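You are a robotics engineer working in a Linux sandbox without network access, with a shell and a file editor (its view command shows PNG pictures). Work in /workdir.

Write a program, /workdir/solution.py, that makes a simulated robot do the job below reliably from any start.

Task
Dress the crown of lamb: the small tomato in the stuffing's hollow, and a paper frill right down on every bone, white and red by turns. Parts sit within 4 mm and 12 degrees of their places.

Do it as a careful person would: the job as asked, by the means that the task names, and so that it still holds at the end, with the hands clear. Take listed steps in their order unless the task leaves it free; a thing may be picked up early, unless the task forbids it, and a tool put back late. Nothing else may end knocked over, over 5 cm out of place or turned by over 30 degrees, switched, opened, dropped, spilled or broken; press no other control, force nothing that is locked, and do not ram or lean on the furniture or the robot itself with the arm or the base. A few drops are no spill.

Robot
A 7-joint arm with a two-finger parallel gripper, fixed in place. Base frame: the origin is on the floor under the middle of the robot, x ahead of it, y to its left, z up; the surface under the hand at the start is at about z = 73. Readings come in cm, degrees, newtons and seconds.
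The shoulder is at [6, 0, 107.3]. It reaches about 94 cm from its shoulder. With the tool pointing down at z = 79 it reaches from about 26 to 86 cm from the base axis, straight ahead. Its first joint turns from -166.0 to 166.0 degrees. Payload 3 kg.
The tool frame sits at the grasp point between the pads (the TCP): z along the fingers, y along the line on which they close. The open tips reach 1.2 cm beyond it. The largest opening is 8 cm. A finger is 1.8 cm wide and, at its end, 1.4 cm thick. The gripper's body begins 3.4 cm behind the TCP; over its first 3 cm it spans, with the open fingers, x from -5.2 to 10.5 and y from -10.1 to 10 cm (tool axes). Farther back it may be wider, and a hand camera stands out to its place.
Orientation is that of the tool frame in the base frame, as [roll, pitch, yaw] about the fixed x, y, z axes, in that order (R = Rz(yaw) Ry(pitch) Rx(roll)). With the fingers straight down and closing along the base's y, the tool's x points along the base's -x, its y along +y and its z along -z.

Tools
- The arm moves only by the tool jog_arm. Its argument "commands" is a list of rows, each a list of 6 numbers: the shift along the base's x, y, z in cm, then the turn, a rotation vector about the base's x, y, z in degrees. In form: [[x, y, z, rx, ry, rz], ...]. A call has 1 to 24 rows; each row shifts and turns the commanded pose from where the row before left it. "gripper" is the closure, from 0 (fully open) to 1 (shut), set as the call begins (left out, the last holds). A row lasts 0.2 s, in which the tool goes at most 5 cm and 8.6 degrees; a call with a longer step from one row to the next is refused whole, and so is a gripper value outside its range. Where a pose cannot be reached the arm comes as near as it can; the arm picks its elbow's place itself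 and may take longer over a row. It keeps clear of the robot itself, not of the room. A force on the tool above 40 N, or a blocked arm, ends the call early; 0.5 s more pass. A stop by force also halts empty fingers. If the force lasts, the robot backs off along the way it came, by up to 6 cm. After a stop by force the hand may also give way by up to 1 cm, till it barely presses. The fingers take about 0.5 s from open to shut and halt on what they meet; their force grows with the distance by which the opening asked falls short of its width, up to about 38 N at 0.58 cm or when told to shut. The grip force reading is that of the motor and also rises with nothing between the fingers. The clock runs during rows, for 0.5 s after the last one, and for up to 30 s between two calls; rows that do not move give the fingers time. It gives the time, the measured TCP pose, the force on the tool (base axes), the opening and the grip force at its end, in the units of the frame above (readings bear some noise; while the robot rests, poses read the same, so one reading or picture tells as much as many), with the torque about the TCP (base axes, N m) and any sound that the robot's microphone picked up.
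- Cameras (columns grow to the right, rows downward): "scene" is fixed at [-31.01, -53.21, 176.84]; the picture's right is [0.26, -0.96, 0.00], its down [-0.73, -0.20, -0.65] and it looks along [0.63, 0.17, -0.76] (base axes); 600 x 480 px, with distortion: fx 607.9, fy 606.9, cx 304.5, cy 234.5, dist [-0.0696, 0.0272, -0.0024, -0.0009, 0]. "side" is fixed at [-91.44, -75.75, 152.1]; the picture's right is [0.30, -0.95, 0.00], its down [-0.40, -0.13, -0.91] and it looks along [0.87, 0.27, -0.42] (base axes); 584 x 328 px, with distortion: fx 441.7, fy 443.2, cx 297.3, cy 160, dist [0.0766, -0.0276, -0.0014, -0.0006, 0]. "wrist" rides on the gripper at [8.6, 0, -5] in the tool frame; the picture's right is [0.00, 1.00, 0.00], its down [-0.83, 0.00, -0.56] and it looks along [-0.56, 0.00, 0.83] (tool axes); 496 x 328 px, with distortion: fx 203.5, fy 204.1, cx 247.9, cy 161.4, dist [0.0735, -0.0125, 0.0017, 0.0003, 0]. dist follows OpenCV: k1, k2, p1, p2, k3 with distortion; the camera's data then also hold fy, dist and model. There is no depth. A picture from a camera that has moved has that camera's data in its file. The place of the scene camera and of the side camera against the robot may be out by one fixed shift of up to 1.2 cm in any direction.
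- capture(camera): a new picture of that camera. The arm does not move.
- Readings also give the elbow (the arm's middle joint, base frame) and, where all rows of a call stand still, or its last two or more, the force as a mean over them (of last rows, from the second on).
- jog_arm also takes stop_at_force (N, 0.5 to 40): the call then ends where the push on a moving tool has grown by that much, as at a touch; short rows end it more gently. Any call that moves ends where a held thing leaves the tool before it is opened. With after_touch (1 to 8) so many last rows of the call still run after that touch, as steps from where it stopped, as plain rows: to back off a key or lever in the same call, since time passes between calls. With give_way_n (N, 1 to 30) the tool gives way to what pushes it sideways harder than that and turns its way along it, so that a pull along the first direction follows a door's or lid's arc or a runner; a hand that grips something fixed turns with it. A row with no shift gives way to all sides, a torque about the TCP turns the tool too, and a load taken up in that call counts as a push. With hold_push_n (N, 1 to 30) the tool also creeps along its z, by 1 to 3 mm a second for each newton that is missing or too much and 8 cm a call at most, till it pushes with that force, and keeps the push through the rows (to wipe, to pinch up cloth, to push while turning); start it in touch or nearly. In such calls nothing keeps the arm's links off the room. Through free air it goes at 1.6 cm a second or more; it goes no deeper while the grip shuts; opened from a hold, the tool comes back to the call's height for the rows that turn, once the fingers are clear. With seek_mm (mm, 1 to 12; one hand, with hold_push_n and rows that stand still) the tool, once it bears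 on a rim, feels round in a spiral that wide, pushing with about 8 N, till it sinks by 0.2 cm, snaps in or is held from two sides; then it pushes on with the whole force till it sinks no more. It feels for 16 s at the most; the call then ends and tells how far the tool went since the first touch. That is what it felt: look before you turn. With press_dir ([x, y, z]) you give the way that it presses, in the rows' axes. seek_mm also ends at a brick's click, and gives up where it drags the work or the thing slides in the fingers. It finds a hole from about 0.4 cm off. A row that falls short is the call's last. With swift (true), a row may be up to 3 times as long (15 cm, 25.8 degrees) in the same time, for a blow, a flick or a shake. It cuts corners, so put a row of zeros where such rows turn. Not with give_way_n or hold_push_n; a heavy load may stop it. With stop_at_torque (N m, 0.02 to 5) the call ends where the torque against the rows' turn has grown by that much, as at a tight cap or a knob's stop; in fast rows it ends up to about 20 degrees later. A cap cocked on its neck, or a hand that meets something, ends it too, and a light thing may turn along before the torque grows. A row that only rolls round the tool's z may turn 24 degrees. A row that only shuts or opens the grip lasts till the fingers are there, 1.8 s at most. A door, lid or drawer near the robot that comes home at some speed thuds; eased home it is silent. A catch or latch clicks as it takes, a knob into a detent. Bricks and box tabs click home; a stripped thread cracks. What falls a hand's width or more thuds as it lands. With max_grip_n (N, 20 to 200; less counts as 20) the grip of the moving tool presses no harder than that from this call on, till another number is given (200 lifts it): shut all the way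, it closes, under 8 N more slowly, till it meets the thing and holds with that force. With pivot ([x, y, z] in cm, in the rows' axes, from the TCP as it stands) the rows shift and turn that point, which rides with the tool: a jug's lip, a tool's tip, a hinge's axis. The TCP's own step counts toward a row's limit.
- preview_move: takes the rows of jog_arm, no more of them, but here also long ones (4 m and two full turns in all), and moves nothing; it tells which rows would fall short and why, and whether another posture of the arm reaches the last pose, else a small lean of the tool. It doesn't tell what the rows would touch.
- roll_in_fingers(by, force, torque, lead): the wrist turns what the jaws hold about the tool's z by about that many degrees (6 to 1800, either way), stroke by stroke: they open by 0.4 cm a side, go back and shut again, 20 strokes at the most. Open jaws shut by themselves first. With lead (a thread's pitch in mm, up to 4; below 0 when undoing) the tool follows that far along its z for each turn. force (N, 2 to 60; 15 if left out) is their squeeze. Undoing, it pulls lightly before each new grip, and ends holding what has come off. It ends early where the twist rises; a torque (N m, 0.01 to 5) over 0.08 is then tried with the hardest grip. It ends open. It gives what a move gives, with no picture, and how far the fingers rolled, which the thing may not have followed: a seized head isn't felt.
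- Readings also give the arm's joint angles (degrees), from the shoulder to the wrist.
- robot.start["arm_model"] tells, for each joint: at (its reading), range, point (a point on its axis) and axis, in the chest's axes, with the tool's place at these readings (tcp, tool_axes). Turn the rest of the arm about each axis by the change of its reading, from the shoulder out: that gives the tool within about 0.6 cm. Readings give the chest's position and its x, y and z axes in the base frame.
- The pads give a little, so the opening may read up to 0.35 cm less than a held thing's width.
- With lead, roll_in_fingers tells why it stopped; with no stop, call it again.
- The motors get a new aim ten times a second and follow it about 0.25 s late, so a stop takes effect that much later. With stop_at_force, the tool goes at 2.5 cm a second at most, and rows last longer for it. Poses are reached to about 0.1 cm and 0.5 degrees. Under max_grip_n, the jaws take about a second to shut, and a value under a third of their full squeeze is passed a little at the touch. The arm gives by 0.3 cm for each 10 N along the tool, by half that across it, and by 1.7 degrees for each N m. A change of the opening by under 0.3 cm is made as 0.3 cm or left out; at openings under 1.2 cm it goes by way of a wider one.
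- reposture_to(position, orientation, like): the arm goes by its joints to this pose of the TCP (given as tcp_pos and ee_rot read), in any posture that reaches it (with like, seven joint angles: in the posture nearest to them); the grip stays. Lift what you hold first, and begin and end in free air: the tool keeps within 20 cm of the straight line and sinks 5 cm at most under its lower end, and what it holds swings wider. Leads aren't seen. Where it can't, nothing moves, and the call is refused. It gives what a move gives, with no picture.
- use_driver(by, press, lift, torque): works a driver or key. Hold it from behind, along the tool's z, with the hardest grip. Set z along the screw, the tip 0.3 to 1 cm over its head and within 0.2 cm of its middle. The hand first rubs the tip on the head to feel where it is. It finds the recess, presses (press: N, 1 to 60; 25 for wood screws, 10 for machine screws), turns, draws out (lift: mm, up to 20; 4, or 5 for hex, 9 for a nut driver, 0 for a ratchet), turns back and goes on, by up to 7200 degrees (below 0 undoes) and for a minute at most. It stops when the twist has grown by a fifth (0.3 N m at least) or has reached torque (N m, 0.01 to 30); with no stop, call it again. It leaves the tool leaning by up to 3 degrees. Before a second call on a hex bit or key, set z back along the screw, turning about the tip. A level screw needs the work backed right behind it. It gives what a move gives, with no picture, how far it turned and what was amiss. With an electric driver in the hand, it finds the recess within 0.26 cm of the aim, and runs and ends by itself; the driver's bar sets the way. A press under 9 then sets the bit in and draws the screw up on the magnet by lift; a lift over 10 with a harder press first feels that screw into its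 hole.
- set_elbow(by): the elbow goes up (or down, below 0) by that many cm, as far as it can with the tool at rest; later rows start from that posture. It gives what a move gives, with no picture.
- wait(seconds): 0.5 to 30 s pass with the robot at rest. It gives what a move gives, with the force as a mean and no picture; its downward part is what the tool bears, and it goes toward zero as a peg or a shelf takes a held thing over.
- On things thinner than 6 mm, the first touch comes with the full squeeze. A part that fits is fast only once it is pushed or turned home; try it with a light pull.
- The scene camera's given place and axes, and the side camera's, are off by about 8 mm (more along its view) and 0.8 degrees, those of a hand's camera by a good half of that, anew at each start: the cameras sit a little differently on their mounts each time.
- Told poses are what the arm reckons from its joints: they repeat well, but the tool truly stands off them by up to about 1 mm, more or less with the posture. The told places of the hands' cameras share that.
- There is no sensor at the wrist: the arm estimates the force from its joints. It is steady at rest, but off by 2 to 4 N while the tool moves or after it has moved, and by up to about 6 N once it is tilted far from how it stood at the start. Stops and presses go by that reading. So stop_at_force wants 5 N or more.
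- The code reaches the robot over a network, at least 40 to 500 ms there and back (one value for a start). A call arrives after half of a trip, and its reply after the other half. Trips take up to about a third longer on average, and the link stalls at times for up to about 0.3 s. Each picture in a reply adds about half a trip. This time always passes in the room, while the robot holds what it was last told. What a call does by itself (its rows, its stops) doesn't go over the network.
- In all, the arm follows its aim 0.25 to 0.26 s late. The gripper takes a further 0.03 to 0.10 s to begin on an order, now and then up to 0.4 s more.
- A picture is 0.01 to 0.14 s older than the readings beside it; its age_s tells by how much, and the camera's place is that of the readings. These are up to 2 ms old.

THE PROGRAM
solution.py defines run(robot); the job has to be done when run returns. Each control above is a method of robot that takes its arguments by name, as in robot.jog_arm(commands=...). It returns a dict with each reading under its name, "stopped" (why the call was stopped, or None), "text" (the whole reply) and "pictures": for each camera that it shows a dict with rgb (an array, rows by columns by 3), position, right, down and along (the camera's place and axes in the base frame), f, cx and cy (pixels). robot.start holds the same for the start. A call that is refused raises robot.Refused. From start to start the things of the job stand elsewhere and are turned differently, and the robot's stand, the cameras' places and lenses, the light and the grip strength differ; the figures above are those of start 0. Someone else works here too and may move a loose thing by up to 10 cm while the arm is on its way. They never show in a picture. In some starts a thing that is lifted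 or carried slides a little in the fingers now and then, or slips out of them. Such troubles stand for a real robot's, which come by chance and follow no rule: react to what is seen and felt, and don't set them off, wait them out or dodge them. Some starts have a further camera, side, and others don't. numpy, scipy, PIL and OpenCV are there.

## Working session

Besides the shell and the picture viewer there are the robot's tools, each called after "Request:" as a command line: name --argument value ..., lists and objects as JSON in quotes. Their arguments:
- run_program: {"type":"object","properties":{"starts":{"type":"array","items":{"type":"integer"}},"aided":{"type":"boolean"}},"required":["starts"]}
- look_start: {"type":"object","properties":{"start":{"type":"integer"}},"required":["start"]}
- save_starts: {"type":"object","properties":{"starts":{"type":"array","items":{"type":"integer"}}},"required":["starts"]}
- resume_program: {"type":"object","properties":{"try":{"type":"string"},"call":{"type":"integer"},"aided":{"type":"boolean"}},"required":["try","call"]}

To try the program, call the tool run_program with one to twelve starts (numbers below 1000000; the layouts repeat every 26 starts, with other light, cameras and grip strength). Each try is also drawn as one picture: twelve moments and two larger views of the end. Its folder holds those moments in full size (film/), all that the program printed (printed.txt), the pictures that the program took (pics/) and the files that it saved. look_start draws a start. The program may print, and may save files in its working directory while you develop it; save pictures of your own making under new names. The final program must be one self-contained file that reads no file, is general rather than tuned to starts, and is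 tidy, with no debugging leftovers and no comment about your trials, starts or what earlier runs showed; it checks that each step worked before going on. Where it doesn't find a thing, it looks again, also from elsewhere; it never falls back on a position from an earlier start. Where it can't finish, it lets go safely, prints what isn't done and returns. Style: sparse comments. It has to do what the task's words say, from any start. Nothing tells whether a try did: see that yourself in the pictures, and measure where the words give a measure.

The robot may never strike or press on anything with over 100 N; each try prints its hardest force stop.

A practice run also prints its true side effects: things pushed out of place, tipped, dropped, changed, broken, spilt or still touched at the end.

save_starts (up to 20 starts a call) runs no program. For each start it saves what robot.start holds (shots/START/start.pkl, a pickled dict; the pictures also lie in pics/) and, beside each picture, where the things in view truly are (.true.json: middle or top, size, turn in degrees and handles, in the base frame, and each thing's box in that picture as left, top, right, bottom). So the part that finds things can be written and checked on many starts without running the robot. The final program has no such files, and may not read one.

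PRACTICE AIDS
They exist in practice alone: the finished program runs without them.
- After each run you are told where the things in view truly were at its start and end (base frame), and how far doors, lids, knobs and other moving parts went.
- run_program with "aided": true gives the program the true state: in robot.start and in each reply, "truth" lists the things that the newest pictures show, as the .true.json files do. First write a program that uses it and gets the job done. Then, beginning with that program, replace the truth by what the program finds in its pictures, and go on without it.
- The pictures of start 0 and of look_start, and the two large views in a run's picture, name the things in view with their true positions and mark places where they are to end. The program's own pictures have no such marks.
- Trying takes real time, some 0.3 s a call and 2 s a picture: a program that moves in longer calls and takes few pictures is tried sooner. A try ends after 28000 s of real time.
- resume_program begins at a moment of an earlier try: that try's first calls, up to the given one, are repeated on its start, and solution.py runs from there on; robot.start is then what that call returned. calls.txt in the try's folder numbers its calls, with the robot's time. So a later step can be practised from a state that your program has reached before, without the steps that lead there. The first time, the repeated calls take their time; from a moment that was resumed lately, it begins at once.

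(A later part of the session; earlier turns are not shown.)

```bash
cd /workdir && cat src/a_geom.py src/b_view.py src/c_crown.py
```

```text
"""Dress a crown of lamb: the tomato into the hollow, then white and red frills on alternate bones.

Lengths are in cm and angles in degrees, in the base frame unless said otherwise.
"""
import itertools
from contextlib import contextmanager, suppress
from functools import cache, cached_property

import cv2
import numpy as np
from scipy import ndimage as ndi
from scipy.optimize import linear_sum_assignment
from scipy.spatial import cKDTree
from scipy.spatial.distance import cdist
from scipy.spatial.transform import Rotation

TABLE = 73.0
UP = np.array([0.0, 0.0, 1.0])

# Sizes of the things; heights are over the table.
PLATTER_RADIUS, PLATTER_RIM = 13.0, 2.0
BONE_RING, BONE_TOP, BONE_LEAN, BONE_RADIUS = 8.35, 14.32, 16.0, 0.46
FRILL_LENGTH, TUBE_RADIUS, HEAD_RADIUS, HEAD_AT, SEAT_DEPTH = 4.8, 0.78, 1.28, 4.0, 3.05
LYING_SLOPE = 7.0
TOMATO_RADIUS, TOMATO_MIDDLE, HOLLOW = 2.25, 1.8, 9.1
BOARD_HALF, BOARD_TOP, PEG_TOP = np.array([11.5, 8.25]), 1.0, 2.6
PEG_GRID = np.array([[x, y] for x in (-8.7, -2.9, 2.9, 8.7) for y in (-5.6, 0.0, 5.6)])
CLUTTER_HEIGHT, WALL_GAP = 17.0, 1.0
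COLOURS = ('tomato', 'white', 'red')
LIFT, DROP = 7.0, 0.15

# The hand as boxes in the tool frame, by lowest and highest corner; a finger's y counts from its pad.
FINGER_BOXES = np.array([[[-0.9, 0.0, -0.9], [0.9, 1.45, 1.2]], [[-0.95, 0.3, -1.6], [0.95, 1.9, -0.9]],
                         [[-1.0, 0.6, -2.3], [1.0, 2.3, -1.6]], [[-1.1, 0.8, -4.2], [1.1, 2.65, -2.3]]])
HAND_BOXES = np.array([[[-2.1, -10.2, -5.5], [2.1, 10.2, -3.4]], [[-3.0, -10.3, -11.0], [3.0, 10.3, -5.0]],
                       [[-5.3, -1.6, -8.3], [-2.9, 1.6, -4.5]], [[7.5, -1.3, -8.5], [11.1, 1.3, -5.0]],
                       [[3.0, -1.0, -10.0], [8.3, 1.0, -7.0]], [[-4.2, -9.0, -16.0], [4.2, 10.5, -11.0]]])

# Pixels by which each colour seems to spread past its true border.
EDGE_BLEED = {'white': 0.5, 'red': -0.55, 'tomato': 0.0}


class Trouble(Exception):
    """A step could not be done."""


class NoWay(Trouble):
    """The arm has not moved, because it cannot get there."""


def norm(v):
    return np.sqrt(np.einsum('...i,...i', v, v))


def unit(v):
    v = np.asarray(v, float)
    return v / np.maximum(norm(v), 1e-9)[..., None]


def level(azimuth):
    a = np.radians(azimuth)
    return np.stack([np.cos(a), np.sin(a), np.zeros_like(a)], -1)


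def bearing(v):
    return np.degrees(np.arctan2(v[..., 1], v[..., 0]))


def wrap(angle):
    return (angle + 180) % 360 - 180


def turn(rotvec):
    rotvec = np.asarray(rotvec, float)
    flat = Rotation.from_rotvec(rotvec.reshape(-1, 3), degrees=True).as_matrix()
    return flat.reshape(rotvec.shape + (3,))


def turn_between(start, end):
    """Rotation vector that takes one orientation to another."""
    delta = end @ np.swapaxes(start, -1, -2)
    flat = Rotation.from_matrix(delta.reshape(-1, 3, 3)).as_rotvec(degrees=True)
    return flat.reshape(delta.shape[:-1])


def frame(z, x_hint):
    z, x = np.broadcast_arrays(unit(z), np.asarray(x_hint, float))
    x = unit(x - z * (x * z).sum(-1, keepdims=True))
    return np.stack([x, np.cross(z, x), z], -1)


def square_to(axis, angles):
    """Unit vectors at right angles to an axis."""
    axes = frame(axis, UP if abs(axis[2]) < 0.9 else [1.0, 0.0, 0.0])
    return level(angles) @ axes.T


def corners(boxes):
    return boxes[..., np.array(list(np.ndindex(2, 2, 2))), np.arange(3)]


def finger_corners(gap):
    one = corners(FINGER_BOXES) + [0, gap / 2, 0]
    return np.concatenate([one, one * [1, -1, 1]])


def grid(*spans):
    return np.stack(np.meshgrid(*spans, indexing='ij'), -1).reshape(-1, len(spans))


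def snapped(points, step):
    """The distinct nodes of a grid that lie nearest to the points."""
    return np.unique(np.round(points / step), axis=0) * step


def away_from(points, centres, radii):
    """Distance from each point to the nearest of the balls."""
    radii, distance = np.broadcast_to(radii, len(centres)), np.full(len(points), np.inf)
    for radius in np.unique(radii):
        distance = np.minimum(distance, cKDTree(centres[radii == radius]).query(points)[0] - radius)
    return distance


def note(*words, **named):
    pass


def sample(image, uv):
    """Bilinear look-up at pixel coordinates of any shape."""
    flat = np.asarray(uv, np.float32).reshape(-1, 2)
    count = len(flat)
    flat = np.pad(flat, ((0, 1024 - count % 1024), (0, 0))).reshape(-1, 1024, 2)
    out = cv2.remap(image, flat, None, cv2.INTER_LINEAR, borderMode=cv2.BORDER_REPLICATE)
    return out.reshape((-1,) + image.shape[2:])[:count].reshape(np.shape(uv)[:-1] + image.shape[2:])


def blur(image, sigma):
    return cv2.GaussianBlur(np.asarray(image, np.float32), (0, 0), sigma)


class View:
    """A picture, its camera and its colour maps."""

    def __init__(self, picture):
        self.rgb = np.asarray(picture['rgb'])[..., :3]
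        self.size = np.array(self.rgb.shape[1::-1])
        self.told_at = np.array(picture['position'], float)
        axes = np.column_stack([picture['right'], picture['down'], picture['along']])
        self.told_axes = Rotation.from_matrix(axes).as_matrix()
        self.focal = np.array([picture['f'], picture.get('fy', picture['f'])], float)
        self.middle = np.array([picture['cx'], picture['cy']], float)
        self.dist = np.array(picture.get('dist', np.zeros(5)), float)
        self.correct(np.zeros(6))
        self.hidden = np.zeros(self.rgb.shape[:2], np.uint8)

    @cached_property
    def light(self):
        return np.log(blur(self.rgb, 0.8) + 6).mean(-1)

    @cached_property
    def shade(self):
        return blur(np.sqrt(self.rgb), 0.7)

    @cached_property
    def rough(self):
        return np.clip(blur(abs(self.light - blur(self.light, 2.5)), 1.5) / 0.035 - 1, -1, 1)

    @cached_property
    def detail(self):
        return blur(abs(self.light - blur(self.light, 1.2)), 1.5)

    def hues(self):
        """Logarithms of red over blue (warmth) and of red over green."""
        log = np.log(blur(self.rgb, 0.8) + 6)
        return log[..., 0] - log[..., 2], log[..., 0] - log[..., 1]

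    def sort_colours(self, wood):
        """Maps that tell red, white and orange things from the wood, whose warmth is given."""
        warm, red = self.hues()
        crimson = 2 * red - warm
        reddish = cv2.dilate(crimson, np.ones((5, 5))) > 0.4
        plain = cv2.erode(np.float32((abs(warm - wood) < 0.27) & ~reddish), np.ones((5, 5)))
        ground = (blur(plain * warm, 20) + 0.002 * wood) / (blur(plain, 20) + 0.002)
        orange = cv2.morphologyEx(red - 0.35 * warm, cv2.MORPH_CLOSE, np.ones((7, 7)))
        self.tints = {'red': (crimson - 0.5) / 0.3, 'white': (ground - 0.17 - warm) / 0.13,
                      'tomato': (orange - 0.28) / 0.1}
        self.wood = np.uint8((warm > wood - 0.22) & (self.tints['white'] < 0) & ~reddish)

    def colour(self, name):
        """From -1 to 1: how surely each pixel has this colour."""
        return np.clip(self.tints[name], -1, 1)

    def correct(self, mount):
        self.at = self.told_at + self.told_axes @ mount[:3]
        self.axes = self.told_axes @ turn(mount[3:])

    def project(self, points):
        local = (np.asarray(points, float) - self.at) @ self.axes
        depth = np.maximum(local[..., 2], 0.5)
        x, y = np.clip(local[..., 0] / depth, -1.6, 1.6), np.clip(local[..., 1] / depth, -1.2, 1.2)
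        k1, k2, p1, p2, k3 = self.dist
        r = x * x + y * y
        gain = 1 + r * (k1 + r * (k2 + r * k3))
        u = x * gain + 2 * p1 * x * y + p2 * (r + 2 * x * x)
        v = y * gain + p1 * (r + 2 * y * y) + 2 * p2 * x * y
        return np.where(local[..., 2:] > 0.5, np.stack([u, v], -1) * self.focal + self.middle, -99.0)

    def shows(self, uv):
        inside = (uv >= 1).all(-1) & (uv <= self.size - 2).all(-1)
        return inside & (sample(self.hidden, uv) == 0)

    def rays(self, uv):
        uv = np.asarray(uv, float)
        matrix = np.array([[self.focal[0], 0, self.middle[0]], [0, self.focal[1], self.middle[1]], [0, 0, 1]])
        flat = cv2.undistortPoints(uv.reshape(-1, 1, 2), matrix, self.dist).reshape(uv.shape)
        return unit(np.concatenate([flat, np.ones(uv.shape[:-1] + (1,))], -1) @ self.axes.T)

    def on_level(self, uv, height):
        rays = self.rays(uv)
        return self.at + rays * ((height - self.at[2]) / np.minimum(rays[..., 2], -1e-3))[..., None]

    def hide(self, shapes, margin):
        """Mark the pixels that convex shapes cover."""
        for shape in shapes:
            hull = cv2.convexHull(np.round(self.project(shape)).astype(np.int32))
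            cv2.fillConvexPoly(self.hidden, hull, 1)
            cv2.polylines(self.hidden, [hull], True, 1, 2 * margin)

    def across(self, points, normals):
        """Pixels of outline points, the outward direction there, and pixels to the cm."""
        uv = self.project(points)
        step = (self.project(points + 0.02 * normals) - uv) / 0.02
        return uv, unit(step), norm(step)


def strongest_edges(view, points, normals, reach):
    """Near each outline point the strongest edge: its pixel, the outward direction and a weight."""
    uv, out, scale = view.across(points, normals)
    steps = np.linspace(-1, 1, 33)
    line = uv[:, None] + (np.maximum(reach * scale, 1.5)[:, None] * steps)[..., None] * out[:, None]
    half = 0.5 * out[:, None]
    strength = norm(sample(view.shade, line + half) - sample(view.shade, line - half))
    best = np.argmax(strength * np.exp(-0.5 * steps ** 2), 1)
    usable = view.shows(line).all(1) & (best > 0) & (best < len(steps) - 1)
    return line[np.arange(len(uv)), best], out, usable * np.minimum(strength.max(1), 1)


def fit_outline(outline, values, views, reaches, prior, edges=strongest_edges):
    """Move values till outline(values, view) lies on the edges; also gives the share of points that agree."""
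    for reach in reaches:
        found = [edges(view, *outline(values, view), reach) for view in views]
        weights = np.concatenate([weight for _, _, weight in found])

        def misses(trial):
            parts = [((view.project(outline(trial, view)[0]) - uv) * out).sum(1)
                     for view, (uv, out, _) in zip(views, found)]
            return np.concatenate(parts + [prior(trial)])

        miss = misses(values)
        slope = np.column_stack([(misses(values + nudge) - miss) / 0.01 for nudge in 0.01 * np.eye(len(values))])
        step, trust = np.zeros(len(values)), np.ones(len(miss))
        for spread in np.array([8, 4, 2, 1, 1, 1]) * max(0.6, 3 * reach):
            left = (miss + slope @ step)[:len(weights)]
            trust[:len(weights)] = weights / (1 + (left / spread) ** 2)
            step = -np.linalg.solve(slope.T * trust @ slope + 1e-3 * np.eye(len(values)), slope.T * trust @ miss)
        values = values + step
    return values, (weights * (abs(left) < 1)).mean()


def raised_points(view, others):
    """Points of whatever stands over the table, from a view and others taken just beside it."""
    uv = np.stack(np.meshgrid(*(np.arange(0.0, size, 2) for size in view.size)), -1)
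    rays, drop = view.rays(uv), view.at[2] - TABLE
    steps = rays / np.maximum(-rays[..., 2:], 0.05)
    falls = 1 / np.linspace(1 / (drop + 1.5), 1 / max(drop - 21, 9), 56)
    details = [other.light - blur(other.light, 3) for other in others]
    own = sample(view.light - blur(view.light, 3), uv)
    match = np.zeros((len(falls),) + own.shape, np.float32)
    for layer, fall in zip(match, falls):
        for other, detail in zip(others, details):
            there = other.project(view.at + fall * steps)
            theirs = sample(detail, there)
            layer += other.shows(there) * blur(own * theirs, 1.6) / (blur(own ** 2 + theirs ** 2, 1.6) / 2 + 2e-4)
    match /= len(others)
    index, best = match.argmax(0), match.max(0)
    rival = np.where(abs(np.arange(len(falls))[:, None, None] - index) > 5, match, -1).max(0)
    good = (best > 0.75) & (best > rival + 0.12) & (best > match[falls > drop - 0.6].max(0) + 0.15)
    good &= view.shows(uv) & (index < len(falls) - 1) & (rays[..., 2] < -0.4)
    patches, _ = ndi.label(good)
    good &= np.bincount(patches.ravel())[patches] > 14
    return view.at + falls[index[good], None] * steps[good]


def spot_crown(view):
    """Rough place of the crown: a pale ring on darker wood, with brown meat and yellow stuffing in it."""
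    x, y = np.meshgrid(np.arange(-30.0, 95), np.arange(-90.0, 91))
    spots = np.stack([x, y, np.full(x.shape, TABLE)], -1).reshape(-1, 3)
    spots = spots[(norm(spots[:, :2]) > 30) & (norm(spots[:, :2]) < 95)]
    spots = spots[view.shows(view.project(spots + 6 * UP))]
    if not len(spots):
        return None, 0.0
    toward = bearing(view.at - spots)[:, None]

    def ring(image, radius, height, angles):
        return sample(image, view.project(spots[:, None] + radius * level(toward + angles) + height * UP))

    front, around = np.arange(-100, 101, 12.5), np.arange(0, 360, 30)
    warm, red = view.hues()
    rim = ring(warm, 11.6, PLATTER_RIM, front)
    outside = ring(warm, 16.5, 0, front)
    meat = ring(warm, 7.5, 4.5, front * 0.6)
    yellow = warm - 2 * red
    stuffing = np.concatenate([ring(yellow, radius, 10, around) for radius in (1.5, 3.5)], 1)
    parts = [np.clip((outside - rim) / 0.4, -1, 1).mean(1), np.clip((meat - rim) / 0.4, -1, 1).mean(1),
             np.clip((stuffing.mean(1) - ring(yellow, 7.5, 4.5, front * 0.6).mean(1)) / 0.5, -1, 1)]
    score = np.min(parts, 0) + np.mean(parts, 0)
    best = np.argmax(score)
    near = (score > score[best] - 0.1) & (norm(spots - spots[best]) < 4)
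    return spots[near].mean(0), score[best] / 2


class Crown:
    """The roast with its twelve bones, and the platter under it."""

    def __init__(self, values):
        self.values = np.array(values[:5], float)
        self.middle, self.platter = np.append(values[:2], TABLE), np.append(values[3:5], TABLE)
        self.outward = level(values[2] + 30.0 * np.arange(12))
        lean = np.radians(BONE_LEAN)
        self.axes = np.sin(lean) * self.outward + np.cos(lean) * UP
        self.tips = self.middle + BONE_RING * self.outward + BONE_TOP * UP
        self.seats = self.tips - SEAT_DEPTH * self.axes
        self.hollow = self.middle + (HOLLOW + TOMATO_MIDDLE) * UP

    def frill(self, bone, colour):
        """A frill as it sits right down on a bone."""
        return Frill(colour, self.seats[bone] + HEAD_AT * self.axes[bone], self.axes[bone])

    def balls(self):
        bones = self.tips[:, None] - np.arange(0.15, 5, 0.7)[:, None] * self.axes[:, None]
        around = level(np.arange(0.0, 360, 15))
        rim = self.platter + (PLATTER_RADIUS - 0.35) * level(np.arange(0.0, 360, 3)) + (PLATTER_RIM - 0.35) * UP
        parts = [(bones.reshape(-1, 3), 0.52), (self.middle + 5.3 * around + 4.0 * UP, 3.6),
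                 (self.middle + 5.0 * around + 7.7 * UP, 2.6), (rim, 0.4)]
        return np.concatenate([centres for centres, _ in parts]), np.concatenate([[r] * len(c) for c, r in parts])

    def distance(self, points):
        """Distance from the platter's dish and from the stuffing."""
        radius, height = norm((points - self.platter)[..., :2]), points[..., 2] - TABLE
        dish = np.clip(PLATTER_RIM - 0.4 * (PLATTER_RADIUS - radius), 0.7, PLATTER_RIM)
        return np.minimum(np.maximum(radius - PLATTER_RADIUS, height - dish), np.maximum(radius - 6, height - 10))

    def hides(self, eye, points):
        """Whether the roast's body stands between the eye and each point."""
        rays = eye - points
        rise = np.maximum(rays[..., 2], 1e-3)
        hidden = np.zeros(rise.shape, bool)
        for height, radius in ((3, 8.4), (5, 8.6), (7, 8.0), (9, 7.4), (10.5, 7.2)):
            share = (TABLE + height - points[..., 2]) / rise
            hidden |= (share > 0) & (norm((points + share[..., None] * rays - self.middle)[..., :2]) < radius)
        return hidden

    def bone_outline(self, eye, dressed):
        """Fifteen points for each bone, on its outline or, if it is dressed, on that of the frill's tube."""
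        side = unit(np.cross(self.axes, self.tips - eye))
        over, dressed = np.cross(side, self.axes), np.reshape(dressed, (-1, 1))
        points, normals = [], []
        for bare, tube in zip(np.linspace(0.5, 3.5, 6), np.linspace(0.6, 2.8, 6)):
            for normal in (side, -side):
                points.append(self.tips + np.where(dressed, TUBE_RADIUS * normal - tube * self.axes,
                                                   BONE_RADIUS * normal - bare * self.axes))
                normals.append(normal)
        for angle in (-0.5, 0, 0.5):
            normals.append(np.cos(angle) * over + np.sin(angle) * side)
            points.append(self.tips + np.where(dressed, 0.9 * self.axes + 1.1 * normals[-1], 0.33 * normals[-1]))
        return np.concatenate(points), np.concatenate(normals)

    def rim(self):
        around = level(np.arange(0.0, 360, 6))
        return self.platter + PLATTER_RADIUS * around + PLATTER_RIM * UP, around

    def outline(self, eye, dressed):
        return tuple(map(np.concatenate, zip(self.bone_outline(eye, dressed), self.rim())))

    def edges(self, views, dressed):
        """For each bone, how strong the edges are along its outline."""
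        total = count = 0
        for view in views:
            uv, out, scale = view.across(*self.bone_outline(view.at, dressed))
            step, shown = 0.15 * scale[:, None] * out, view.shows(uv)
            change = np.minimum(norm(sample(view.shade, uv + step) - sample(view.shade, uv - step)), 3)
            total, count = total + (change * shown).reshape(-1, 12).sum(0), count + shown.reshape(-1, 12).sum(0)
        return total / (count + 10)

    def stands_out(self, view, dressed):
        """How much better the view suits the crown where it is thought to be than half a centimetre off."""
        shifts = [[0.5, 0, 0], [-0.5, 0, 0], [0, 0.5, 0], [0, -0.5, 0], [0, 0, 3.5], [0, 0, -3.5]]
        others = [Crown(self.values + [*shift, 0, 0]).edges([view], dressed).sum() for shift in shifts]
        return self.edges([view], dressed).sum() / (max(others) + 1e-6)


def find_platter(views, near, reach):
    """Middle of the pale disc, and how well it stands out."""
    around = level(np.arange(0.0, 360, 10))
    for step in (reach / 10, 0.25):
        spots = near + step * np.array([[x, y, 0] for x in range(-10, 11) for y in range(-10, 11)])
        total = count = 0
        for view in views:
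            inner, outer = (view.project(spots[:, None] + (PLATTER_RADIUS + shift) * around + PLATTER_RIM * UP)
                            for shift in (-0.4 - step, 0.4 + step))
            seen = view.shows(inner) & view.shows(outer)
            warm = view.hues()[0]
            contrast = np.clip((sample(warm, outer) - sample(warm, inner)) / 0.3, -1, 1)
            total, count = total + (seen * contrast).sum(1), count + seen.sum(1)
        score = total / (count + 6)
        near = spots[np.argmax(score)]
    return near, score.max()


def find_bones(views, platter):
    """The crown, turned so that most edges run along its bones or their frills."""
    crowns = [Crown([*(platter[:2] + [x, y]), phase, *platter[:2]])
              for x, y, phase in grid([-0.4, 0, 0.4], [-0.4, 0, 0.4], np.arange(0, 30, 1.5))]
    return max(crowns, key=lambda crown: np.maximum(crown.edges(views, False), crown.edges(views, True)).sum())


def dressed_bones(views, crown):
    """Which bones bear a frill: those with a ruffled head over the tip and a tube in place of the thin bone."""
    heads = np.array([crown.frill(bone, 'white').inside()[:10] for bone in range(12)])
    ruffled = []
    for view in views:
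        uv = view.project(heads)
        ruffled.append(np.where(view.shows(uv).all(1), sample(view.rough, uv).mean(1), 1))
    thick = np.log((crown.edges(views, True) + 0.01) / (crown.edges(views, False) + 0.01))
    return np.sort(ruffled, 0)[:3].mean(0) + thick > 0.3


def fit_crown(views, platter, mount, stiffness):
    """Fit the crown and the mount of the hand's camera together, beginning with the platter's rim."""
    def fit(values, reaches, outline):
        def seen(values, view):
            view.correct(values[5:])
            return outline(Crown(values), view.at)

        values, share = fit_outline(seen, values, views, reaches, lambda values: (values[5:] - mount) * stiffness)
        for view in views:
            view.correct(values[5:])
        return values, share

    values, _ = fit(np.concatenate([platter[:2], [0], platter[:2], mount]), (1, 0.7, 0.4, 0.3), lambda crown, _: crown.rim())
    values[:5] = find_bones(views, Crown(values).platter).values
    for reaches in ((0.45, 0.3), (0.3, 0.2, 0.12)):
        dressed = dressed_bones(views, Crown(values))
        values, share = fit(values, reaches, lambda crown, eye: crown.outline(eye, dressed))
    return Crown(values), values[5:], share


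def wood_warmth(views, crown):
    ring = crown.platter + np.array([15.0, 17, 19])[:, None, None] * level(np.arange(0.0, 360, 5))
    values = [sample(view.hues()[0], uv)[view.shows(uv)] for view in views for uv in [view.project(ring)]]
    return float(np.percentile(np.concatenate(values), 55))
```

```bash
cd /workdir && cat src/d_things.py src/e_room.py
```

```text
def colour_edges(colour):
    """An edge finder for the border of a thing of this colour."""
    def edges(view, points, normals, reach):
        uv, out, scale = view.across(points, normals)
        steps = np.linspace(-1, 1, 33)
        line = uv[:, None] + (np.maximum(reach * scale, 2)[:, None] * steps)[..., None] * out[:, None]
        tint, half = np.clip(view.tints[colour], -2.5, 2.5), 0.8 * out[:, None]
        fall = sample(tint, line - half) - sample(tint, line + half)
        best = np.argmax(fall * np.exp(-0.5 * steps ** 2), 1)
        edge = line[np.arange(len(uv)), best]
        inner, outer = (sample(view.colour(colour), edge + shift * out) for shift in (-2.5, 2.5))
        usable = view.shows(line).all(1) & (best > 0) & (best < len(steps) - 1)
        edge, weight = edge - EDGE_BLEED[colour] * out, usable * np.clip(np.minimum(inner + 0.3, 0.5 - outer), 0, 1)
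        if colour == 'white':
            beyond = line[:, -1] + 3 * out
            on_white = sample(view.colour(colour), np.stack([line[:, 0], line[:, -1], beyond])).min(0) > 0.3
            on_white &= sample(view.detail, beyond) < 0.03
            plain, _, strength = strongest_edges(view, points, normals, reach)
            edge[on_white], weight[on_white] = plain[on_white], strength[on_white]
        return edge, out, weight
    return edges


def spheroid_outline(middle, axis, radius, half_height, eye, count):
    normals = square_to(unit(middle - eye), np.arange(count) * 360 / count)
    stretched = radius ** 2 * normals + (half_height ** 2 - radius ** 2) * np.outer(normals @ axis, axis)
    return middle + stretched / np.sqrt((stretched * normals).sum(1))[:, None], normals


class Frill:
    """A paper tube with a ruffled head; the axis runs from the open foot to the head."""

    def __init__(self, colour, head, axis):
        self.colour, self.head, self.axis = colour, np.array(head, float), unit(axis)
        self.foot = self.head - HEAD_AT * self.axis
        self.middle = self.at(FRILL_LENGTH / 2)
        self.upright, self.sure = self.axis[2] > 0.999, False

    def put(self, head, axis):
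        return Frill(self.colour, head, axis)

    def at(self, height):
        return self.foot + np.multiply.outer(height, self.axis)

    def balls(self):
        rim = self.at(HEAD_AT + 0.1) + 0.62 * square_to(self.axis, np.arange(0.0, 360, 45))
        return np.concatenate([self.at(np.array([0.5, 1.3, 2.1, 2.9])), rim]), np.repeat([0.85, 0.72], [4, 8])

    def outline(self, eye):
        side = unit(np.cross(self.axis, self.middle - eye))
        over = np.cross(side, self.axis)
        points, normals = map(list, spheroid_outline(self.at(3.92), self.axis, 1.21, 0.96, eye, 20))
        for normal in (side, -side):
            points += list(self.at(np.linspace(0.3, 2.7, 6)) + TUBE_RADIUS * normal)
            normals += [normal] * 6
        away = -np.sign(self.axis @ (eye - self.foot)) * np.sign(over @ (self.foot - eye))
        for angle in np.linspace(-0.9, 0.9, 5):
            spoke = away * np.cos(angle) * over + np.sin(angle) * side
            rim = np.cross(np.cross(self.axis, spoke), self.foot - eye)
            points.append(self.at(0.1) + TUBE_RADIUS * spoke)
            normals.append(unit(rim) * np.sign(rim @ (spoke - self.axis)))
        return np.array(points), np.array(normals)

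    def inside(self):
        """Points well within the head and the tube."""
        head = self.at(3.85) + 0.7 * square_to(self.axis, np.arange(0.0, 360, 36))
        return np.concatenate([head, self.at(np.linspace(0.6, 2.8, 5))])

    def fitted(self, views, reaches, resting=False):
        """The frill as the views show it; a resting one keeps its height and its slope."""
        sides = square_to(self.axis, np.array([0.0, 90]))
        stiffness = [1, 1, 300, 300, 300 if abs(self.axis[2]) > 0.999 else 1] if resting else 1

        def moved(values):
            return Frill(self.colour, self.head + values[:3], self.axis + values[3:] @ sides / HEAD_AT)

        values, share = fit_outline(lambda values, view: moved(values).outline(view.at), np.zeros(5), views, reaches,
                                    lambda values: values * stiffness, colour_edges(self.colour))
        return moved(values), share

    def rests(self, floor):
        """The frill standing, lying and upside down on a floor of this height."""
        sloped = np.cos(np.radians(LYING_SLOPE)) * level(bearing(self.axis)) + np.sin(np.radians(LYING_SLOPE)) * UP
        return [Frill(self.colour, [*self.head[:2], floor + height], axis)
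                for height, axis in ((HEAD_AT, UP), (HEAD_RADIUS, sloped), (FRILL_LENGTH - HEAD_AT, -UP))]


class Tomato:
    colour, axis, upright, sure = 'tomato', UP, True, False

    def __init__(self, middle):
        self.middle = self.head = np.array(middle, float)

    def put(self, middle, _axis):
        return Tomato(middle)

    def balls(self):
        return self.middle + 0.5 * level(np.arange(0.0, 360, 60)), np.full(6, 1.85)

    def outline(self, eye):
        return spheroid_outline(self.middle + 0.17 * UP, UP, TOMATO_RADIUS, TOMATO_MIDDLE, eye, 32)

    def inside(self):
        return self.middle + 1.7 * level(np.arange(0.0, 360, 30))

    def fitted(self, views, reaches, resting=False):
        stiffness = [1, 1, 300 if resting else 1]
        values, share = fit_outline(lambda values, view: Tomato(values).outline(view.at), self.middle, views, reaches,
                                    lambda values: (values - self.middle) * stiffness, colour_edges(self.colour))
        return Tomato(values), share


def showing(thing, views, crown):
    """The views in which the whole thing should be seen."""
    points = thing.inside()
    return [view for view in views
            if view.shows(view.project(points)).all() and not crown.hides(view.at, points).any()]


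def filled(thing, view):
    """From -1 to 1: how well the thing's place in the view is filled with its colour."""
    return sample(view.colour(thing.colour), view.project(thing.inside())).mean()


def ruffled(frill, view):
    """From 0 to 1: how surely the frill's head shows fine detail wherever its tube does not hide it."""
    ray = unit(frill.head - view.at)
    points = frill.head + np.concatenate([radius * square_to(ray, np.arange(0.0, 360, 45)) for radius in (0.35, 0.85)])
    hidden = norm(np.cross(ray, points[:, None] - frill.at(np.arange(0, 3, 0.4)))).min(1) < TUBE_RADIUS
    detail = np.where(hidden & (ray @ frill.axis > 0), 1, sample(view.detail, view.project(points)))
    return min(np.percentile(detail, 15) / 0.03, 1)


def absent(thing, view, crown):
    """Whether the view shows the place of the thing's head, and shows something else there."""
    points = thing.inside()[:10]
    uv = view.project(points)
    uv = uv[view.shows(uv) & ~crown.hides(view.at, points)]
    if len(uv) < 4:
        return False
    if thing.colour == 'white':
        return sample(view.rough, uv).mean() < 0.5 or sample(view.colour('red'), uv).mean() > 0
    return sample(view.colour(thing.colour), uv).mean() < 0.2


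def blobs(views, crown, spots, maps, radius):
    """Spots at which a ball of this radius shows in the maps, the best first; steep views count most."""
    total, count = np.zeros(len(spots)), np.zeros(len(spots))
    sizes = 3 * 1.4 ** np.arange(8)
    for view, image in zip(views, maps):
        uv = view.project(spots)
        seen = np.flatnonzero(view.shows(uv) & ~crown.hides(view.at, spots))
        pixels = radius * view.focal[0] / ((spots[seen] - view.at) @ view.axes[:, 2])
        layers = np.stack([sample(blur(image, size * 0.45), uv[seen]) for size in sizes])
        weight = unit(view.at - spots[seen])[:, 2] ** 4
        total[seen] += weight * layers[abs(np.log(pixels / sizes[:, None])).argmin(0), np.arange(len(seen))]
        count[seen] += weight
    score = total / (count + 0.4)
    spots, score = spots[score > 0.25], score[score > 0.25]
    found = []
    while len(spots) and len(found) < 40:
        found.append(spots[np.argmax(score)])
        far = norm(spots - found[-1]) > 1.6 * radius
        spots, score = spots[far], score[far]
    return found


def all_directions(count):
    index = np.arange(count) + 0.5
    height = 1 - 2 * index / count
    return level(137.508 * index) * np.sqrt(1 - height ** 2)[:, None] + np.outer(height, UP)


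def frill_at(colour, head, views, crown):
    """The frill whose tube best fits a head seen at this place."""
    axes = all_directions(500)
    axes = axes[(head[2] - HEAD_AT * axes[:, 2] > TABLE - 0.7) & ((axes[:, 2] > -0.5) | (head[2] < TABLE + 2.8))]
    tube = head - np.linspace(1.4, 3.7, 5)[:, None] * axes[:, None]
    total = 0
    for view in views:
        uv, rays = view.project(tube), unit(tube - view.at)
        seen = view.shows(uv) & ~crown.hides(view.at, tube) & (norm(np.cross(rays, head - tube)) > HEAD_RADIUS)
        across = np.multiply.outer([[0.45, 1.1], [-0.45, -1.1]], unit(np.cross(axes[:, None], rays)))
        shades = sample(view.shade, view.project(tube + across))
        edged = np.minimum(norm(shades[:, 0] - shades[:, 1]), 1.5).mean(0) / 1.5
        total = total + (seen * (sample(blur(view.colour(colour), 2), uv) + edged - 1.4)).mean(1)
    return Frill(colour, head, axes[np.argmax(total + 0.02 * axes[:, 2])])


def measured(thing, views, crown, board):
    """The thing fitted to the views, as resting on the table or the board where that fits as well, and its support."""
    near = sorted(showing(thing, views, crown), key=lambda view: norm(view.at - thing.middle))[:12]
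    for reaches in ((0.7, 0.5), (0.5, 0.35, 0.25)):
        views = [view for view in near if filled(thing, view) > 0]
        if len(views) < 2:
            return thing, 0
        thing, share = thing.fitted(views, reaches)
    if isinstance(thing, Frill):
        floor = TABLE + BOARD_TOP * bool(board and board.distance(thing.head * [1, 1, 0] + TABLE * UP) < 0)
        for rest in thing.rests(floor):
            if abs(rest.head[2] - thing.head[2]) < 0.6 and rest.axis @ thing.axis > 0.7:
                rest, rest_share = rest.fitted(views, (0.5, 0.35, 0.25), resting=True)
                if rest_share > 0.88 * share:
                    thing, share = rest, rest_share
                    break
    share *= (np.median([filled(thing, view) for view in views]) > 0.5) * min(len(views) / len(near) + 0.15, 1)
    if thing.colour == 'white':
        share *= np.median([ruffled(thing, view) for view in views])
    rays = unit([view.at - thing.middle for view in views])
    thing.sure = thing.upright and share > 0.5 and (rays @ rays.T).min() < np.cos(np.radians(18))
    return thing, share


def overlap(thing, others):
    return any(away_from(thing.balls()[0], *other.balls()).min() < 0.1 for other in others)


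def find_things(colour, mains, views, crown, board, spots):
    """The things of a colour with their support, the best first; the main views are searched, all are fitted to."""
    if colour == 'tomato':
        maps = [np.clip(np.minimum(view.tints['tomato'], 4 - 3 * view.tints['red']), -1, 1) for view in mains]
        maps = [cv2.morphologyEx(image, cv2.MORPH_CLOSE, np.ones((17, 17))) for image in maps]
        found = [measured(Tomato(place), views, crown, board)
                 for place in blobs(mains, crown, spots, maps, TOMATO_RADIUS)[:6]]
    else:
        maps = [np.minimum(view.colour(colour), view.detail / 0.02 - 1 if colour == 'white' else 1) for view in mains]
        found = []
        for head in blobs(mains, crown, spots, maps, HEAD_RADIUS):
            if not any(norm(head - frill.middle) < 2.4 and frill.sure for frill, _ in found):
                found.append(measured(frill_at(colour, head, mains, crown), views, crown, board))
    return sorted((pair for pair in found if pair[1] > 0.2), key=lambda pair: -pair[1])


class Level:
    def __init__(self, height):
        self.height = height

    def distance(self, points):
        return points[..., 2] - self.height


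class Upright:
    """A wall or a leaning card that rises from a straight line on the table."""

    def __init__(self, point, facing, ends, views, crown):
        self.point, self.along = point, np.cross(UP, facing)
        self.normal, self.ends, self.behind = facing, (-np.inf, np.inf), WALL_GAP
        along, up = np.meshgrid(np.arange(max(ends[0], -30), min(ends[1], 30), 0.4), np.arange(3, 18, 0.4))
        best = 0.75
        for lean in np.radians(np.arange(0, 50, 2)):
            slope = np.cos(lean) * UP - np.sin(lean) * facing
            match = likeness(point + along[..., None] * self.along + up[..., None] * slope, views, crown)
            if match > best:
                best, self.normal, self.ends, self.behind = match, np.cross(self.along, slope), ends, 0

    def distance(self, points):
        offset = points - self.point
        along, ahead = offset @ self.along, offset @ self.normal + self.behind
        beside = np.maximum(self.ends[0] - along, along - self.ends[1])
        return np.hypot(np.maximum(ahead, 0), np.maximum(beside, 0)) + np.minimum(np.maximum(ahead, beside), 0)


def likeness(sheet, views, crown):
    """How well the views agree on a print that lies on this sheet of points."""
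    prints = []
    for view in views:
        uv = view.project(sheet)
        light = sample(view.light, uv)
        prints.append(((view.shows(uv) & ~crown.hides(view.at, sheet)) * (blur(light, 1) - blur(light, 5))).ravel())
    prints = np.array(prints)
    products, powers = prints @ prints.T, prints ** 2 @ (prints != 0).T
    pairs = np.triu_indices(len(views), 1)
    return products[pairs].sum() / (np.sqrt(powers * powers.T)[pairs].sum() + 0.002 * prints.shape[1])


class Room:
    """The bare table round the crown, and the uprights that bound it."""
    STEP = 0.5

    def __init__(self, views, crown, shoulder):
        span = np.arange(-60, 60.1, self.STEP)
        self.cells = crown.platter + np.stack([*np.meshgrid(span, span, indexing='ij'), np.zeros((len(span),) * 2)], -1)
        off_platter = norm(self.cells - crown.platter) > PLATTER_RADIUS + 1
        wood = weights = slope = 0
        for view in views:
            uv = view.project(self.cells)
            seen = view.shows(uv) & ~crown.hides(view.at, self.cells) & off_platter
            weight = ndi.binary_erosion(seen, iterations=2) * unit(view.at - self.cells)[..., 2] ** 3
            warmth = blur(sample(np.minimum(view.hues()[0], 1.1), uv), 0.8)
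            rise = np.stack([*np.gradient(warmth), np.zeros(seen.shape)], -1) / 0.07
            slope = slope + (weight / np.maximum(norm(rise), 1))[..., None] * rise
            wood, weights = wood + weight * sample(view.wood, uv), weights + weight
        self.seen = weights > 0.04
        self.bare = self.seen & (wood > 0.6 * weights)
        self.slope = slope / (weights[..., None] + 0.01)
        self.uprights = [Upright(point, facing, ends, views, crown) for point, facing, ends in self.borders()
                         if min((shoulder - point) @ facing, (crown.platter - point) @ facing) > PLATTER_RADIUS - 1]

    def look_up(self, grid, points):
        index = np.round((points - self.cells[0, 0])[..., :2] / self.STEP).astype(int)
        return grid[tuple(np.moveaxis(np.clip(index, 0, len(grid) - 1), -1, 0))]

    def borders(self):
        """Long straight lines at which the wood ends: a point, the direction toward the wood, and the two ends."""
        strong = norm(self.slope) > 0.6
        points, inward = self.cells[strong], unit(self.slope[strong])
        facings = level(np.arange(0.0, 360))
        for _ in range(10):
            bins = np.round((points - self.cells[0, 0]) @ facings.T + 200).astype(int)
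            aligned = facings @ inward.T > 0.96
            votes = [np.bincount(column[chosen], minlength=400) for column, chosen in zip(bins.T, aligned)]
            angle, offset = np.unravel_index(np.argmax(votes), (360, 400))
            on = (bins[:, angle] == offset) & aligned[angle]
            if on.sum() < 50:
                return
            for _ in range(3):
                point = points[on].mean(0)
                facing = np.linalg.svd(points[on, :2] - point[:2], full_matrices=False)[2][1]
                facing = np.append(facing * np.sign(facing @ facings[angle, :2]), 0)
                on = (abs((points - point) @ facing) < 1.3) & (inward @ facing > 0.93)
            points, inward = points[~on], inward[~on]
            along = np.arange(-60, 60.0, self.STEP)
            line = point + along[:, None] * np.cross(UP, facing)
            present = self.look_up(self.slope, line) @ facing > 0.4
            runs, _ = ndi.label(~ndi.binary_opening(self.look_up(self.seen, line) & ~present, iterations=4))
            lengths = np.bincount(runs, present & (runs > 0)) * self.STEP
            span = along[runs == lengths.argmax()]
            if lengths.max() > 25:
                yield point, facing, (span[0], span[-1])


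class Board:
    """The board with pegs on which the frills are kept."""

    def __init__(self, values):
        self.values = np.array(values, float)
        self.middle, self.axes = np.append(values[:2], TABLE), turn(values[2] * UP)

    def outline(self, eye=None):
        """Points along the upper edges or, on the sides that face an eye, along the lower ones."""
        normals = np.repeat(level(np.arange(0.0, 360, 90)), 12, 0)
        square = normals + np.tile(np.linspace(-0.9, 0.9, 12), 4)[:, None] * np.cross(UP, normals)
        points, normals = self.middle + square * [*BOARD_HALF, 0] @ self.axes.T, normals @ self.axes.T
        facing = np.zeros(len(points), bool) if eye is None else ((eye - points) * normals).sum(1) > 0
        return points + np.outer(~facing, BOARD_TOP * UP), normals

    def balls(self):
        pegs = np.array([[x, y, z] for x, y in PEG_GRID for z in (PEG_TOP - 1, PEG_TOP - 0.3)])
        return self.middle + pegs @ self.axes.T, np.full(len(pegs), 0.4)

    def distance(self, points):
        beyond = abs((points - self.middle) @ self.axes) - [*BOARD_HALF, BOARD_TOP]
        return norm(np.maximum(beyond, 0)) + np.minimum(beyond.max(-1), 0)


def find_board(views, crown):
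    """The board as a rectangle that is lighter than what lies round it; None if none stands out."""
    span, margin = np.arange(-60, 60.1, 0.5), 29
    cells = crown.platter + grid(span, span, [BOARD_TOP]).reshape(len(span), len(span), 3)
    slope = weights = 0
    for view in views:
        uv = view.project(cells)
        wooden = view.shows(uv) & (sample(view.wood, uv) > 0) & ~crown.hides(view.at, cells)
        weight = ndi.binary_erosion(wooden) * unit(view.at - cells)[..., 2] ** 3
        rise = np.stack(np.gradient(blur(sample(view.light, uv), 0.7)), -1) / 0.06
        slope, weights = slope + (weight / np.maximum(norm(rise), 1))[..., None] * rise, weights + weight
    slope, middles = slope / (weights[..., None] + 0.1), cells[margin:-margin, margin:-margin]
    best, board, size = 0.45, None, len(middles)
    for angle in np.arange(0.0, 180, 2):
        points, normals = Board([0, 0, angle]).outline()
        index = np.round(2 * points[:, :2]).astype(int).reshape(4, -1, 2) + margin
        sides = [-np.mean([slope[i:i + size, j:j + size] for i, j in side], 0) @ normal[:2]
                 for side, normal in zip(index, normals[::12])]
        score = np.sort(np.stack(sides, -1)) @ [0.3, 0.3, 0.2, 0.2]
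        if score.max() > best:
            best, board = score.max(), Board([*middles.reshape(-1, 3)[np.argmax(score), :2], angle])
    note(' ok board', score=best)
    return board and Board(fit_outline(lambda values, view: Board(values).outline(view.at), board.values, views,
                                       (0.6, 0.45, 0.3, 0.2), lambda values: values - board.values)[0])
```

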